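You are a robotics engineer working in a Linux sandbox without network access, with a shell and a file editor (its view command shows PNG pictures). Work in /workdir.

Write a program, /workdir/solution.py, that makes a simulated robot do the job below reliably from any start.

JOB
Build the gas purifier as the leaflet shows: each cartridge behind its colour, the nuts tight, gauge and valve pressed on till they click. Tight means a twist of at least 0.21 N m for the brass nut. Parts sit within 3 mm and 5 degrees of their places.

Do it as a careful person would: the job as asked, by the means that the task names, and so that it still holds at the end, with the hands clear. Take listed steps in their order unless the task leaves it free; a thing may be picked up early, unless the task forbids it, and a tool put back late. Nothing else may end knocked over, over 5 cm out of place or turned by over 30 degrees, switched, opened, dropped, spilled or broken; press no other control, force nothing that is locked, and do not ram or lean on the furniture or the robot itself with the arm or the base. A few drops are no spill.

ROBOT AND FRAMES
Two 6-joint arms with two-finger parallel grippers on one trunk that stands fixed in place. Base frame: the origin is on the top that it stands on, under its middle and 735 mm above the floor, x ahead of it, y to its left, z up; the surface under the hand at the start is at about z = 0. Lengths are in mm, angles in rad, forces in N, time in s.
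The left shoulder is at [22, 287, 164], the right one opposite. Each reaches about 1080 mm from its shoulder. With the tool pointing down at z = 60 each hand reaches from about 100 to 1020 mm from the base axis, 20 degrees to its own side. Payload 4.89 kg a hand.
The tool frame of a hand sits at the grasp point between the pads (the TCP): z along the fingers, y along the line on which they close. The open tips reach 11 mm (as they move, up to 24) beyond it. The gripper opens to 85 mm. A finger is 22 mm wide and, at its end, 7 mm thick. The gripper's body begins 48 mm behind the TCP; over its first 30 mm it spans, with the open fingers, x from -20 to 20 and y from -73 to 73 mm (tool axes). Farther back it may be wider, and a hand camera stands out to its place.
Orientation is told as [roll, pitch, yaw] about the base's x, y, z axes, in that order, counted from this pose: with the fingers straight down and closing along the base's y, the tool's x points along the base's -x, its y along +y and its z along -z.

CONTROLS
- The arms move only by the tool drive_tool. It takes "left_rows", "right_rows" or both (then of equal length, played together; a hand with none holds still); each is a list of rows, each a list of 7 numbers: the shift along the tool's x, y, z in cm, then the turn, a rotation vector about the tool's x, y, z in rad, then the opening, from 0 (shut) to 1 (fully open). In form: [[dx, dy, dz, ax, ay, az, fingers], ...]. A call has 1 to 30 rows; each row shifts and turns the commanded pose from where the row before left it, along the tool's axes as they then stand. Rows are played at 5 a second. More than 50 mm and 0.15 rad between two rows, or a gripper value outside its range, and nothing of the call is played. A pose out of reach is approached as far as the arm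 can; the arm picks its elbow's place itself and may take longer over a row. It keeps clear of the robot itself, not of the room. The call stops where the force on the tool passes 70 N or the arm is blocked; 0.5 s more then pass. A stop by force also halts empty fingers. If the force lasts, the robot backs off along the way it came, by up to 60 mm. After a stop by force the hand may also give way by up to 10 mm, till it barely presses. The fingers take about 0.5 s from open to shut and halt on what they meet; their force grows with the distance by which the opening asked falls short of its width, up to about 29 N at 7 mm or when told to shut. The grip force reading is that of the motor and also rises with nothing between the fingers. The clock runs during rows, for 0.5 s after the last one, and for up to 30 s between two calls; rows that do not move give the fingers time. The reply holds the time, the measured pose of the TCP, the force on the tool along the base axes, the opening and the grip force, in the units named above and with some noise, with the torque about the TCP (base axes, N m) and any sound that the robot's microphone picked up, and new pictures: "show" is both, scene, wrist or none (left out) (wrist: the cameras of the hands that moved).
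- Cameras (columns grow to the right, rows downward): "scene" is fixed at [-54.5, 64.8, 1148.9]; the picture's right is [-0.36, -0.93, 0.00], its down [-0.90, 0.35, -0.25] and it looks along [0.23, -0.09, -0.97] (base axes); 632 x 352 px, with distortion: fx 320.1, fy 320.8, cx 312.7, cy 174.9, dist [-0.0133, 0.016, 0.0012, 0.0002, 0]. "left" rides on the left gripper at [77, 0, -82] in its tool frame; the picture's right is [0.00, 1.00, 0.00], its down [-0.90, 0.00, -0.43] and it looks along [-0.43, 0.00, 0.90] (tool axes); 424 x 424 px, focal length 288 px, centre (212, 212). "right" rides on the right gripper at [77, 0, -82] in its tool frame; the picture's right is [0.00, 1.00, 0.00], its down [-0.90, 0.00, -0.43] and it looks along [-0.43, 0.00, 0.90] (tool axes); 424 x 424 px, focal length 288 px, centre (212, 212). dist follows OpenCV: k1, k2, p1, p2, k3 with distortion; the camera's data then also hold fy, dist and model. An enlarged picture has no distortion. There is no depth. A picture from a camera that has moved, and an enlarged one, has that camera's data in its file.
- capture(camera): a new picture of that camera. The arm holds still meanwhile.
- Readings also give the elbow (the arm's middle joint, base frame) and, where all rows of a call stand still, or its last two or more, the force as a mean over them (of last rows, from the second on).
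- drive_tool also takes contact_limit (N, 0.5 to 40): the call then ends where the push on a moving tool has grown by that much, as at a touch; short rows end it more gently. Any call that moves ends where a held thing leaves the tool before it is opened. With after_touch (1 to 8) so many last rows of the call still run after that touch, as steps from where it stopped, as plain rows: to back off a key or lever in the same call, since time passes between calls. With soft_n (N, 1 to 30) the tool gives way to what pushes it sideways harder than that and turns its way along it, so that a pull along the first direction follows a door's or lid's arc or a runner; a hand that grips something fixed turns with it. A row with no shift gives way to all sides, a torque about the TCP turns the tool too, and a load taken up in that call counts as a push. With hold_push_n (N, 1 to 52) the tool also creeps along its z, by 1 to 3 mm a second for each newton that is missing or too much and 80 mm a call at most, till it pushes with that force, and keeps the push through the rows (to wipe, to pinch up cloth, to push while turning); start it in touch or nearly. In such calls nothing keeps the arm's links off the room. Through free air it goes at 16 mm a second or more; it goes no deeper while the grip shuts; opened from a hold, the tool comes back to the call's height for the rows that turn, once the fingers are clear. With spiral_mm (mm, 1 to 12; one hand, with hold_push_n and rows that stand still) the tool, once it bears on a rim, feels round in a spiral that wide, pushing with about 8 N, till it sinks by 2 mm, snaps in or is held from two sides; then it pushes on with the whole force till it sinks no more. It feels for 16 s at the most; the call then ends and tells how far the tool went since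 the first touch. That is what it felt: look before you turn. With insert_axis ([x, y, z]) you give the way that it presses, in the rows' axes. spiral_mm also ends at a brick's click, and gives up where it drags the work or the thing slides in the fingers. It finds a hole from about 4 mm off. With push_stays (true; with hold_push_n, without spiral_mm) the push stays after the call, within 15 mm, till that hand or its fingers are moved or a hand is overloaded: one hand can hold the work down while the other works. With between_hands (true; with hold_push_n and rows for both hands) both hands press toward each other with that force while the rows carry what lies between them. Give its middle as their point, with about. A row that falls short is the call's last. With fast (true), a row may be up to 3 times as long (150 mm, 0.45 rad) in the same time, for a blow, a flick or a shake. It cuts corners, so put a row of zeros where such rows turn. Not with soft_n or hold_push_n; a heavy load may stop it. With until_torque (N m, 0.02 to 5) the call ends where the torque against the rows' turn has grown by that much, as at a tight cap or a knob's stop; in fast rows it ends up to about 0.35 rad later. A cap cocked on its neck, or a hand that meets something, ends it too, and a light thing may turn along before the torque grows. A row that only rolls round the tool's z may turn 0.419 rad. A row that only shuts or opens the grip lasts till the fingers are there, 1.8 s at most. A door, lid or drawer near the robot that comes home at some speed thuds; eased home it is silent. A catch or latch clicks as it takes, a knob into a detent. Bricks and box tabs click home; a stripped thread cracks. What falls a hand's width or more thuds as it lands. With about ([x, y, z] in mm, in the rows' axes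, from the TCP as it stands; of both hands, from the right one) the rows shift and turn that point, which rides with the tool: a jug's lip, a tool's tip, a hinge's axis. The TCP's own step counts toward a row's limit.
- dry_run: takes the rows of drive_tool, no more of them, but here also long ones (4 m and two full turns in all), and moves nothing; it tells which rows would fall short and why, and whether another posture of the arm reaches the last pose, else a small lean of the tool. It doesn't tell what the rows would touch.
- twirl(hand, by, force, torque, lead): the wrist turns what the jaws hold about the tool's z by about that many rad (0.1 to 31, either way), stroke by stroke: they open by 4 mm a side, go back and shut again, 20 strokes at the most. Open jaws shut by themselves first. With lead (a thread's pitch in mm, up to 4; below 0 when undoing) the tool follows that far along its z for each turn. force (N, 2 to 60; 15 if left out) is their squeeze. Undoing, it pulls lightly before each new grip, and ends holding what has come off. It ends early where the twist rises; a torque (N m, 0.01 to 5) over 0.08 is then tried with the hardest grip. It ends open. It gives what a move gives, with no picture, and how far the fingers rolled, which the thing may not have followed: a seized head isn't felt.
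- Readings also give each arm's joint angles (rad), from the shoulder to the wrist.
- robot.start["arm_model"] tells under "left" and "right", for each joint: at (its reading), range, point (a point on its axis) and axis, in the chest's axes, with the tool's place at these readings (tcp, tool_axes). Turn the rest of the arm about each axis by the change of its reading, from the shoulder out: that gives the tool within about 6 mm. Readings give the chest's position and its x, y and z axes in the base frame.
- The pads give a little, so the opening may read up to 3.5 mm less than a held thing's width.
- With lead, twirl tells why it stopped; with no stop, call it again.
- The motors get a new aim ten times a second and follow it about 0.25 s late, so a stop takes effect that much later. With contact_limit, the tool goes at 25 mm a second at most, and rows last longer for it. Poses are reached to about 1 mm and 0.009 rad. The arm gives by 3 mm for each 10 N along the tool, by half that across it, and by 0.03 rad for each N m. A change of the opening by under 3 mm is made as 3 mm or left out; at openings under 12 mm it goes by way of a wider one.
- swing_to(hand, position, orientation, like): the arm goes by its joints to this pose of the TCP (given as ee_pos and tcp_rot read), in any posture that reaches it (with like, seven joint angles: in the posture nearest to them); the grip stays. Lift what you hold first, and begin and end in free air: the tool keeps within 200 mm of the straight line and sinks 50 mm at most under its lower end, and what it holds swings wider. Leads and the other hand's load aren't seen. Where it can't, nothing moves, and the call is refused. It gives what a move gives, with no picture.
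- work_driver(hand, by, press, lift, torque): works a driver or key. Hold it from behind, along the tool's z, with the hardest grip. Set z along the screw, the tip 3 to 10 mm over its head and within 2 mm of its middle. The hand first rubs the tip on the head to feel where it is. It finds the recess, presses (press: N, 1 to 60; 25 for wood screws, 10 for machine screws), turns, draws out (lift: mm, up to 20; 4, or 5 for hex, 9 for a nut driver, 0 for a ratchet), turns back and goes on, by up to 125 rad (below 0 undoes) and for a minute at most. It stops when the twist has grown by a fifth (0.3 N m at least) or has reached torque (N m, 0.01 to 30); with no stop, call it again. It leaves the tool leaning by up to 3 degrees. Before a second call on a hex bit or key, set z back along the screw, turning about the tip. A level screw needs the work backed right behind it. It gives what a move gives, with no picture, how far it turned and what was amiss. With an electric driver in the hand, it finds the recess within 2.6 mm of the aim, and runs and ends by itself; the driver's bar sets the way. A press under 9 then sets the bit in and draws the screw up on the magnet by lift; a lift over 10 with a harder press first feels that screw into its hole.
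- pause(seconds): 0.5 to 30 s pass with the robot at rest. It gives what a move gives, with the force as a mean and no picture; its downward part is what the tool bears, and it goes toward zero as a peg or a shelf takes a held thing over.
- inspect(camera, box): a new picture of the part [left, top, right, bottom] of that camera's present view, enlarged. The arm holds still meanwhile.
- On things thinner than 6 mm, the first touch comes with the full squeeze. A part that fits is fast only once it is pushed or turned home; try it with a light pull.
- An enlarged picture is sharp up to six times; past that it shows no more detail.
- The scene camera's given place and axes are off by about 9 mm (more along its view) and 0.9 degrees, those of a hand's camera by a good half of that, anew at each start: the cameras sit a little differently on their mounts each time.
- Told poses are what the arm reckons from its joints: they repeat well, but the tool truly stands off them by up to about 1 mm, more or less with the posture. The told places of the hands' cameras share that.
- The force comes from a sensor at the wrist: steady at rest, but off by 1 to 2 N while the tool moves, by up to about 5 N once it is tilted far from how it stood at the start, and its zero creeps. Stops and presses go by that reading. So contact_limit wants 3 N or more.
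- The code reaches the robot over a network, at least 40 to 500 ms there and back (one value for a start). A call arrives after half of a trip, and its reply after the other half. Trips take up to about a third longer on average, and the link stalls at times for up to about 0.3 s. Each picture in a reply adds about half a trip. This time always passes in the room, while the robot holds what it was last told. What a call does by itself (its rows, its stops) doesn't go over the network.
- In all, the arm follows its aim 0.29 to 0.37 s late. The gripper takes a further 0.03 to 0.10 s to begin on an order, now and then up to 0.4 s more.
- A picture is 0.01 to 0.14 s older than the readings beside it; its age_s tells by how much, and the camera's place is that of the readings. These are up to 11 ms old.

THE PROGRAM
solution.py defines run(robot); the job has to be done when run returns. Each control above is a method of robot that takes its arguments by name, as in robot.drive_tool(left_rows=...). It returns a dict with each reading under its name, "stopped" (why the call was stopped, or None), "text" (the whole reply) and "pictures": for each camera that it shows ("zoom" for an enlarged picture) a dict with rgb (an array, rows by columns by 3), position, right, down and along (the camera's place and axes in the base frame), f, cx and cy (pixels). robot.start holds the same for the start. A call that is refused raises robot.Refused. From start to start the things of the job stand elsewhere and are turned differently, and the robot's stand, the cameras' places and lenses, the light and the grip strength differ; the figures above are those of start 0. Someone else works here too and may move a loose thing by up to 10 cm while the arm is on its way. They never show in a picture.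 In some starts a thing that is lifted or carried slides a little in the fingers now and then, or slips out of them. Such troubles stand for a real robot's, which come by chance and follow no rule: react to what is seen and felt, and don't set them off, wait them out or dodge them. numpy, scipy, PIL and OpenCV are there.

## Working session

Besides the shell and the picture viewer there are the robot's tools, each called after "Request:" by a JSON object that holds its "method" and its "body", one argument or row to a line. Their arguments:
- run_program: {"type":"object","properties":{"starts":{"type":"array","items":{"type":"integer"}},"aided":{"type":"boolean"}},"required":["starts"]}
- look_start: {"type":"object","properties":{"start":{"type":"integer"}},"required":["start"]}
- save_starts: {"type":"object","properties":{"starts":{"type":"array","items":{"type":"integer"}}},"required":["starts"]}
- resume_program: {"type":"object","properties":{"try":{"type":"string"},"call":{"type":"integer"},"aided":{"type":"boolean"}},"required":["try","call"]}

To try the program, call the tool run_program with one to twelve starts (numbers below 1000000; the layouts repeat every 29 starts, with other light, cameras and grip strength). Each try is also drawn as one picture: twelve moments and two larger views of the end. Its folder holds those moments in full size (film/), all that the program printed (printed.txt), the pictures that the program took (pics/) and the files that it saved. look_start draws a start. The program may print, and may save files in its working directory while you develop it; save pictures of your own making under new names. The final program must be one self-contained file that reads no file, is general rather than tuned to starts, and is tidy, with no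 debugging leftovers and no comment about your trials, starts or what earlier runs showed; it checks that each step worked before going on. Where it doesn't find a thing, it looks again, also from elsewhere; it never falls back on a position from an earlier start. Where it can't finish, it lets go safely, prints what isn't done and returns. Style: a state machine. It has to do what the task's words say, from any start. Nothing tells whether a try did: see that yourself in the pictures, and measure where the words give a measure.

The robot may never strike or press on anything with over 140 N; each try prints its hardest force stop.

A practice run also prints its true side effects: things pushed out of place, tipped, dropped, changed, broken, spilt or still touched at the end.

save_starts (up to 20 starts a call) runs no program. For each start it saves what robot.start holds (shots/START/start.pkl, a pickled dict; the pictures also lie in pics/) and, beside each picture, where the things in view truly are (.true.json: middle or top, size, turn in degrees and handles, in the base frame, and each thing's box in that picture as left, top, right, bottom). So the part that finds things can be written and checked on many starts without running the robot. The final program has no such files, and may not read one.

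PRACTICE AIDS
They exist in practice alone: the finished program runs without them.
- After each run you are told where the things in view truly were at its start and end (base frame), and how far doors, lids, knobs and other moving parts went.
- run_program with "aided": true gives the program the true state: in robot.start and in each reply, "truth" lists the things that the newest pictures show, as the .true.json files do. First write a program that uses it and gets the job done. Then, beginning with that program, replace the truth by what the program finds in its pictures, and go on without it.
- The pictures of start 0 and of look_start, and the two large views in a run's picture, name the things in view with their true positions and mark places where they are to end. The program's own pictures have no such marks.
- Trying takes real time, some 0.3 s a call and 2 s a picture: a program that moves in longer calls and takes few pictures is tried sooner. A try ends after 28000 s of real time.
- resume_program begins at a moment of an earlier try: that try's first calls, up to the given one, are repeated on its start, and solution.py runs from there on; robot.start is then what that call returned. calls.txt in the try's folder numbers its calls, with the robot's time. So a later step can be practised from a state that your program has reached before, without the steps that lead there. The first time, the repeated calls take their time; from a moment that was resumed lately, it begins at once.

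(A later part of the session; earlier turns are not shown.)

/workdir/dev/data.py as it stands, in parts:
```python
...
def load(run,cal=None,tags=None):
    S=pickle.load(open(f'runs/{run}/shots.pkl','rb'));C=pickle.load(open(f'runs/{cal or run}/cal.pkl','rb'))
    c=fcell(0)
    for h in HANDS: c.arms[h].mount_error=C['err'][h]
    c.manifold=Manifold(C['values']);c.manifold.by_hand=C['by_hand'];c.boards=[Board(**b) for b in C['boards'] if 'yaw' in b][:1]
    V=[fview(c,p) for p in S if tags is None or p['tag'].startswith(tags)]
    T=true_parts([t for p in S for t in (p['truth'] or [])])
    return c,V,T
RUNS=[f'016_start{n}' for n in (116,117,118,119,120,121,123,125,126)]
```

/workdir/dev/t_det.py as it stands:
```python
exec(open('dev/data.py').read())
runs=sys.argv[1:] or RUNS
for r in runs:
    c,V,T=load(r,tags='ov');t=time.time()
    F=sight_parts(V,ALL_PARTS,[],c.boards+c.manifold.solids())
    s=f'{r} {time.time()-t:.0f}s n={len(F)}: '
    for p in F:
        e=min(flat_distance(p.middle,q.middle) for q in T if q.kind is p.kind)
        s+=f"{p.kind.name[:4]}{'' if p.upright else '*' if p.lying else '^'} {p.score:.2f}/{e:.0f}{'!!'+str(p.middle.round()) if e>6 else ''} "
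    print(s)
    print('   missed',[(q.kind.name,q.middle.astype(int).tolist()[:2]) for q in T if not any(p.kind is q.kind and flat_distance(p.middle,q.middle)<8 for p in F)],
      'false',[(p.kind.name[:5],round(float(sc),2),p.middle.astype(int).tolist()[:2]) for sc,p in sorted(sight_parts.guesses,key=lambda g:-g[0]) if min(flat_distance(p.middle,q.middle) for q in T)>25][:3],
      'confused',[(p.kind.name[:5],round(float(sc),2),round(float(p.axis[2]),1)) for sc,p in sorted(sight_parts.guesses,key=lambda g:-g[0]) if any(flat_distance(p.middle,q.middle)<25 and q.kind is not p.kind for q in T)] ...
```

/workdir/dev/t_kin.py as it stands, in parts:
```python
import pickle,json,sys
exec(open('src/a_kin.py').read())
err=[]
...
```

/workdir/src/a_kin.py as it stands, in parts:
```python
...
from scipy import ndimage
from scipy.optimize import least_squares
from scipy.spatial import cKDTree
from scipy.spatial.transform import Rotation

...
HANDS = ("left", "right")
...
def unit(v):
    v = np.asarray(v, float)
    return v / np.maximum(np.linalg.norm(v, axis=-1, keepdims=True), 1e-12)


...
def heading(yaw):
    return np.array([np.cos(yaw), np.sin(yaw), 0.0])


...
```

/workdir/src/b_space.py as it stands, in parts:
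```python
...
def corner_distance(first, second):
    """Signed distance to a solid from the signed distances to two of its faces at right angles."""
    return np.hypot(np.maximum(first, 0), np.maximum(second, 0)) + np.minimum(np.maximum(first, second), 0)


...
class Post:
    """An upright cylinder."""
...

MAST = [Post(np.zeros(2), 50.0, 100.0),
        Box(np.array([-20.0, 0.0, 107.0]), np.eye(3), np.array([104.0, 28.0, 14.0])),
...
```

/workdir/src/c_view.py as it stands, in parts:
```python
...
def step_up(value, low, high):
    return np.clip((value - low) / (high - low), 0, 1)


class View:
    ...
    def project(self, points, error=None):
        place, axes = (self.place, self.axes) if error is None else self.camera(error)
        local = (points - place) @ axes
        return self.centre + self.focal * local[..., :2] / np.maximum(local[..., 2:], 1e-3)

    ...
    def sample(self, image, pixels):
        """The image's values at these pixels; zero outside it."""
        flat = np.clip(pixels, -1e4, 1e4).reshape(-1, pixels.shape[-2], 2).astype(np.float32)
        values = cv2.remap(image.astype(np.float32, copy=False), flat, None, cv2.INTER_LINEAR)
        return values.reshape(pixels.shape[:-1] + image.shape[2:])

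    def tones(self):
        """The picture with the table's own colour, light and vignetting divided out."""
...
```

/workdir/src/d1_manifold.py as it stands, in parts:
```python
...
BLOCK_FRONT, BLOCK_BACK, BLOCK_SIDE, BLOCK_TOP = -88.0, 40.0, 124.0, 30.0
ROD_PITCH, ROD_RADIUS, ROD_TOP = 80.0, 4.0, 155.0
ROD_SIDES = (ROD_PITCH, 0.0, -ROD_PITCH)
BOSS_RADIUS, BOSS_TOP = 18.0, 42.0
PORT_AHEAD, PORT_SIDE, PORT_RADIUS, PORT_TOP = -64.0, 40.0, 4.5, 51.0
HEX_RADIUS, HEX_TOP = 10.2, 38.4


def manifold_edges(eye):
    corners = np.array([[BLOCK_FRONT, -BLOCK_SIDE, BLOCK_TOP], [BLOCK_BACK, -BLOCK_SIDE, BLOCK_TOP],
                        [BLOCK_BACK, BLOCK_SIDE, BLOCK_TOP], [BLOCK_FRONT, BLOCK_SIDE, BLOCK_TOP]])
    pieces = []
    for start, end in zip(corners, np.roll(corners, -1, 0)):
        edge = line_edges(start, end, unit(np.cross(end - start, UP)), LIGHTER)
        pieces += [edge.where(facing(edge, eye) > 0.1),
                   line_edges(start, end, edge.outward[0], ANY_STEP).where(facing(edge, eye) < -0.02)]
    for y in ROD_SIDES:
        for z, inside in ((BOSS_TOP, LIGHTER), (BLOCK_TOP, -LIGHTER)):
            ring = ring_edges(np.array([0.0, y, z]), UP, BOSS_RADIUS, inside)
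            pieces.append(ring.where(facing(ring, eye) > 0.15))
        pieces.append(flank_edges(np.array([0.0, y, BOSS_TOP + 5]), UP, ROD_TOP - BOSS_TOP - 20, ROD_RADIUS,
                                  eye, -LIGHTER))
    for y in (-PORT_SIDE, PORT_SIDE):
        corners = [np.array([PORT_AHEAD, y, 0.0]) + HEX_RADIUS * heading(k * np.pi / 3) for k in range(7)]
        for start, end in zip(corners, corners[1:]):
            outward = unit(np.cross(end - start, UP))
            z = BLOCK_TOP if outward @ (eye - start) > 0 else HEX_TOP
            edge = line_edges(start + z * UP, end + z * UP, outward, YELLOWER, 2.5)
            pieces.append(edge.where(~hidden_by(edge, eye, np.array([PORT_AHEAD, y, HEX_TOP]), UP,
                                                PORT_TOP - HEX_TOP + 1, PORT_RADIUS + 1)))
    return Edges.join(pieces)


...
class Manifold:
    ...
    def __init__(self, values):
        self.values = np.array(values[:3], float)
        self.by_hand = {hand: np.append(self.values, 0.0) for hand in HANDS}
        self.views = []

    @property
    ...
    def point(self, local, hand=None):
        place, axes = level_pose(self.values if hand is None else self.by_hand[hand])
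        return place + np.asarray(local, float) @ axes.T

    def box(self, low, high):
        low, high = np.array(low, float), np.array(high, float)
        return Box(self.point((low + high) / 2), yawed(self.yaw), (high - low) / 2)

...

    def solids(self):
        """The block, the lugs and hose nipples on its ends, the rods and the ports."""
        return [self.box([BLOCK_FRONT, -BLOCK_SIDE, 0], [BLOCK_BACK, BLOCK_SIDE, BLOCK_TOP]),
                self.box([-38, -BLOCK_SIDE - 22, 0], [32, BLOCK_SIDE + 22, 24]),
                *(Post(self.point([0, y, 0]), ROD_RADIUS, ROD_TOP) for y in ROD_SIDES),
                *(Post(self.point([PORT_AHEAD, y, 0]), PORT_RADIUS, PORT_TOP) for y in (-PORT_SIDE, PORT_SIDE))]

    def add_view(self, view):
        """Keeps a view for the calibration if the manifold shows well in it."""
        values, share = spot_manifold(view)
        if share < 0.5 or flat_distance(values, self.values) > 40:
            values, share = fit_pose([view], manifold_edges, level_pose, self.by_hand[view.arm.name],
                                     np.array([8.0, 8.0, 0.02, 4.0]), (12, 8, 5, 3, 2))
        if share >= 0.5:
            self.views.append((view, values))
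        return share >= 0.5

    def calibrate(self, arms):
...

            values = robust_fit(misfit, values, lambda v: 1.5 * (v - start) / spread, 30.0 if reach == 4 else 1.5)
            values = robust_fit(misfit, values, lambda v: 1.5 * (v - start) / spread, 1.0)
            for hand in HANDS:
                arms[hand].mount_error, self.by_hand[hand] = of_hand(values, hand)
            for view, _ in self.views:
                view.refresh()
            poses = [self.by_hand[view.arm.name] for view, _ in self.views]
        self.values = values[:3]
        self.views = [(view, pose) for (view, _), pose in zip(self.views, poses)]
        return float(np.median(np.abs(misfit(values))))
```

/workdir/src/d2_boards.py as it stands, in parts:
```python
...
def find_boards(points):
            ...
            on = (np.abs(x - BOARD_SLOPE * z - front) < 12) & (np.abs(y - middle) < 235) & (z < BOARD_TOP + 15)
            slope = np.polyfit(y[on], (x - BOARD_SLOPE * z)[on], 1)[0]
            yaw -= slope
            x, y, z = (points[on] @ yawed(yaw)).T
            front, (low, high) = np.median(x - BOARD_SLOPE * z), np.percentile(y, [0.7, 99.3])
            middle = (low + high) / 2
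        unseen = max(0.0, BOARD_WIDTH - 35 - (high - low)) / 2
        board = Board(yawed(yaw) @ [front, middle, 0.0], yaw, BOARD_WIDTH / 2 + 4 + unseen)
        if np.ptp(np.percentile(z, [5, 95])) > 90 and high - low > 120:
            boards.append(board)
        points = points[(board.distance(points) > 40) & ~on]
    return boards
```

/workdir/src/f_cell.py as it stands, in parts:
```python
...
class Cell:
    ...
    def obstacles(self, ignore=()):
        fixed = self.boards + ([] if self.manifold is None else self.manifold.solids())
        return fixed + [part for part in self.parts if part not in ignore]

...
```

View /workdir/v/a.png

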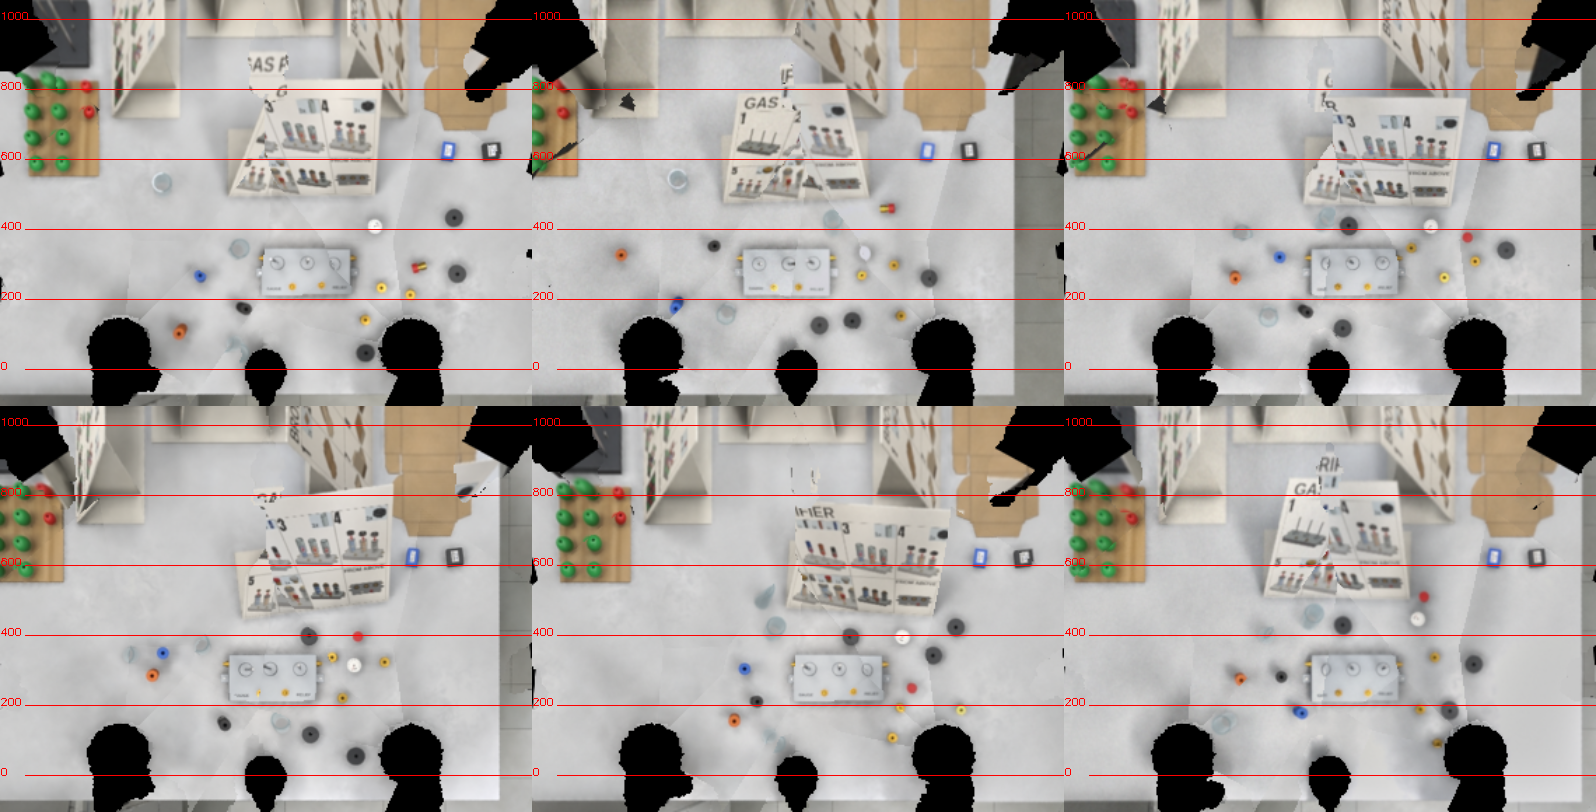

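```bash
cd /workdir && python3 - <<'E'
def sub(f,*pairs):
    s=open(f).read()
    for old,new in pairs:
        assert s.count(old)==1,(f,old,s.count(old))
        s=s.replace(old,new)
    open(f,'w').write(s)
sub('src/a_kin.py',('from scipy.optimize import least_squares\nfrom scipy.spatial import cKDTree\n','from scipy.spatial import ConvexHull\n'))
sub('src/b_space.py',('''MAST = [Post''','''class Surroundings:
    """All that lies well beyond the outline of some places; other things may stand there."""
    MARGIN, HEIGHT = 195.0, 265.0

    def __init__(self, places):
        self.sides = ConvexHull([(place + self.MARGIN * heading(k * np.pi / 6))[:2]
                                 for place in places for k in range(12)]).equations

    def distance(self, p):
        return corner_distance(-(p[..., :2] @ self.sides[:, :2].T + self.sides[:, 2]).max(-1), p[..., 2] - self.HEIGHT)


MAST = [Post'''))
sub('src/d2_boards.py',('''        if np.ptp(np.percentile(z, [5, 95])) > 90 and high - low > 120:
            boards.append(board)
''','''        if (z > 130).sum() < 30 or high - low < 120:
            break
        boards.append(board)
'''))
s=open('src/d1_manifold.py').read()
a=s.index('    def solids(self):');b=s.index('    def add_view(')
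s=s[:a]+s[b:]
s=s.replace('''        self.values = np.array(values[:3], float)
        self.by_hand = {hand: np.append(self.values, 0.0) for hand in HANDS}
        self.views = []
''','''        self.by_hand = {hand: np.append(values[:3], 0.0) for hand in HANDS}
        self.views = []
        self.stand_at(values)

    def stand_at(self, values):
        """Sets up its solids: the block, the lugs and hose nipples on its ends, the rods and the ports."""
        self.values = np.array(values[:3], float)
        self.block = [self.box([BLOCK_FRONT, -BLOCK_SIDE, 0], [BLOCK_BACK, BLOCK_SIDE, BLOCK_TOP]),
                      self.box([-38, -BLOCK_SIDE - 22, 0], [32, BLOCK_SIDE + 22, 24])]
        self.pins = {spot: Post(self.point([*spot, 0]), ROD_RADIUS, ROD_TOP) for spot in RODS}
        self.pins.update({spot: Post(self.point([*spot, 0]), PORT_RADIUS, PORT_TOP)
                          for spot in (GAUGE_PORT, RELIEF_PORT)})
        self.solids = self.block + list(self.pins.values())
''').replace('''        self.values = values[:3]
''','''        self.stand_at(values)
''').replace('''ROD_PITCH, ROD_RADIUS, ROD_TOP = 80.0, 4.0, 155.0
ROD_SIDES = (ROD_PITCH, 0.0, -ROD_PITCH)
''','''ROD_RADIUS, ROD_TOP = 4.0, 155.0
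RODS = ((0.0, 80.0), (0.0, 0.0), (0.0, -80.0))
''').replace('''HEX_RADIUS, HEX_TOP = 10.2, 38.4
''','''GAUGE_PORT, RELIEF_PORT = (PORT_AHEAD, PORT_SIDE), (PORT_AHEAD, -PORT_SIDE)
HEX_RADIUS, HEX_TOP = 10.2, 38.4
LABEL_COLOURS = ("blue", "orange", "black")
''').replace('for y in ROD_SIDES:','for _, y in RODS:')
s+='''
    def read_labels(self):
        """The colour on the front of the block before each rod, or None while that is in doubt."""
        total, weight = np.zeros((2, len(RODS), len(LABEL_COLOURS)))
        for view, _ in self.views:
            for k, (_, side) in enumerate(RODS):
                points = self.point([[BLOCK_FRONT, side + y, z] for y in range(-32, 33, 4) for z in (10, 15, 20)],
                                    view.arm.name)
                squareness = unit(points[0] - view.place) @ heading(self.yaw)
                if squareness > 0.2:
                    pixels = view.project(points)[None]
                    shown = squareness * view.sample(view.open, pixels)[0]
                    red, _, blue = view.sample(view.tones(), pixels)[0].T
                    tint = (red - blue) / (red + blue + 0.1)
                    total[k] += [shown @ step_up(-tint, 0.08, 0.2), shown @ step_up(tint, 0.08, 0.2),
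                                 shown @ step_up(np.abs(tint), 0.2, 0.08)]
                    weight[k] += shown.sum()
        shares = total / (weight + 5)
        self.shares = shares
        ranked = sorted(permutations(range(3)), key=lambda order: -shares[range(3), order].sum())
        if shares[range(3), ranked[0]].sum() - shares[range(3), ranked[1]].sum() < 0.4:
            return None
        return [LABEL_COLOURS[k] for k in ranked[0]]
'''
open('src/d1_manifold.py','w').write(s)
s=open('src/f_cell.py').read().replace('self.manifold.solids()','self.manifold.solids');open('src/f_cell.py','w').write(s)
E
sed -i 's/\.solids()/.solids/' dev/t_det.py
cat > /tmp/t.py <<'E'
exec(open('dev/data.py').read())
for r in RUNS:
    c,V,T=load(r);m=c.manifold
    m.views=[(v,None) for v in V if v.tag.startswith('cal')];a=m.read_labels();s=m.shares.round(2).tolist()
    m.views=[(v,None) for v in V if v.tag.startswith('ov')];b=m.read_labels()
    print(r,a,s,b,m.shares.diagonal().round(2),[v.arm.name[0]+v.tag[3:] for v in V if v.tag.startswith('cal')])
E
python3 /tmp/t.py
```

```text
016_start116 None [[0.15, 0.0, 0.52], [0.0, 0.29, 0.39], [0.0, 0.0, 0.0]] None [0.09 0.32 0.83] ['l0', 'l1', 'l2', 'l3', 'l4', 'l5', 'l6', 'r0', 'r1', 'r2', 'r3', 'r4', 'r5', 'r6', 'r7']
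016_start117 ['blue', 'orange', 'black'] [[0.47, 0.0, 0.33], [0.0, 0.74, 0.07], [0.0, 0.0, 0.8]] None [0.01 0.23 0.83] ['l0', 'l1', 'l2', 'l3', 'l4', 'l5', 'l6', 'l7', 'r0', 'r1', 'r2', 'r3', 'r4', 'r5', 'r6', 'r7']
016_start118 None [[0.0, 0.0, 0.0], [0.0, 0.0, 0.0], [0.0, 0.0, 0.0]] None [0.09 0.18 0.83] ['l0', 'l1', 'l2', 'l3', 'l4', 'l5', 'l6', 'r0', 'r1', 'r2', 'r3', 'r4', 'r5', 'r6', 'r7']
016_start119 ['blue', 'orange', 'black'] [[0.25, 0.0, 0.43], [0.0, 0.32, 0.37], [0.0, 0.0, 0.68]] None [0.09 0.28 0.83] ['l0', 'l1', 'l2', 'l3', 'l4', 'l5', 'l6', 'r0', 'r1', 'r2', 'r3', 'r4', 'r5', 'r6', 'r7']
016_start120 ['blue', 'orange', 'black'] [[0.52, 0.0, 0.29], [0.0, 0.77, 0.04], [0.0, 0.0, 0.8]] None [0.07 0.14 0.83] ['l0', 'l1', 'l2', 'l3', 'l4', 'l5', 'l6', 'r0', 'r1', 'r2', 'r3', 'r4', 'r5', 'r6', 'r7']
016_start121 ['blue', 'orange', 'black'] [[0.53, 0.0, 0.28], [0.0, 0.74, 0.07], [0.0, 0.0, 0.8]] None [0.05 0.04 0.83] ['l0', 'l1', 'l2', 'l3', 'l4', 'l5', 'l6', 'r0', 'r1', 'r2', 'r3', 'r4', 'r5', 'r6', 'r7']
016_start123 ['blue', 'orange', 'black'] [[0.6, 0.0, 0.29], [0.0, 0.82, 0.07], [0.0, 0.0, 0.88]] None [0.15 0.18 0.83] ['l0', 'l1', 'l2', 'l3', 'l4', 'l5', 'l6', 'r0', 'r1', 'r2', 'r3', 'r4', 'r5', 'r6', 'r7']
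016_start125 ['blue', 'orange', 'black'] [[0.44, 0.0, 0.37], [0.0, 0.78, 0.02], [0.0, 0.0, 0.8]] None [0.01 0.23 0.82] ['l0', 'l1', 'l2', 'l3', 'l4', 'l5', 'l6', 'r0', 'r1', 'r2', 'r3', 'r4', 'r5', 'r6', 'r7']
016_start126 ['blue', 'orange', 'black'] [[0.51, 0.0, 0.29], [0.0, 0.71, 0.09], [0.0, 0.0, 0.79]] None [0.11 0.21 0.83] ['l0', 'l1', 'l2', 'l3', 'l4', 'l5', 'l6', 'r0', 'r1', 'r2', 'r3', 'r4', 'r5', 'r6', 'r7']
```

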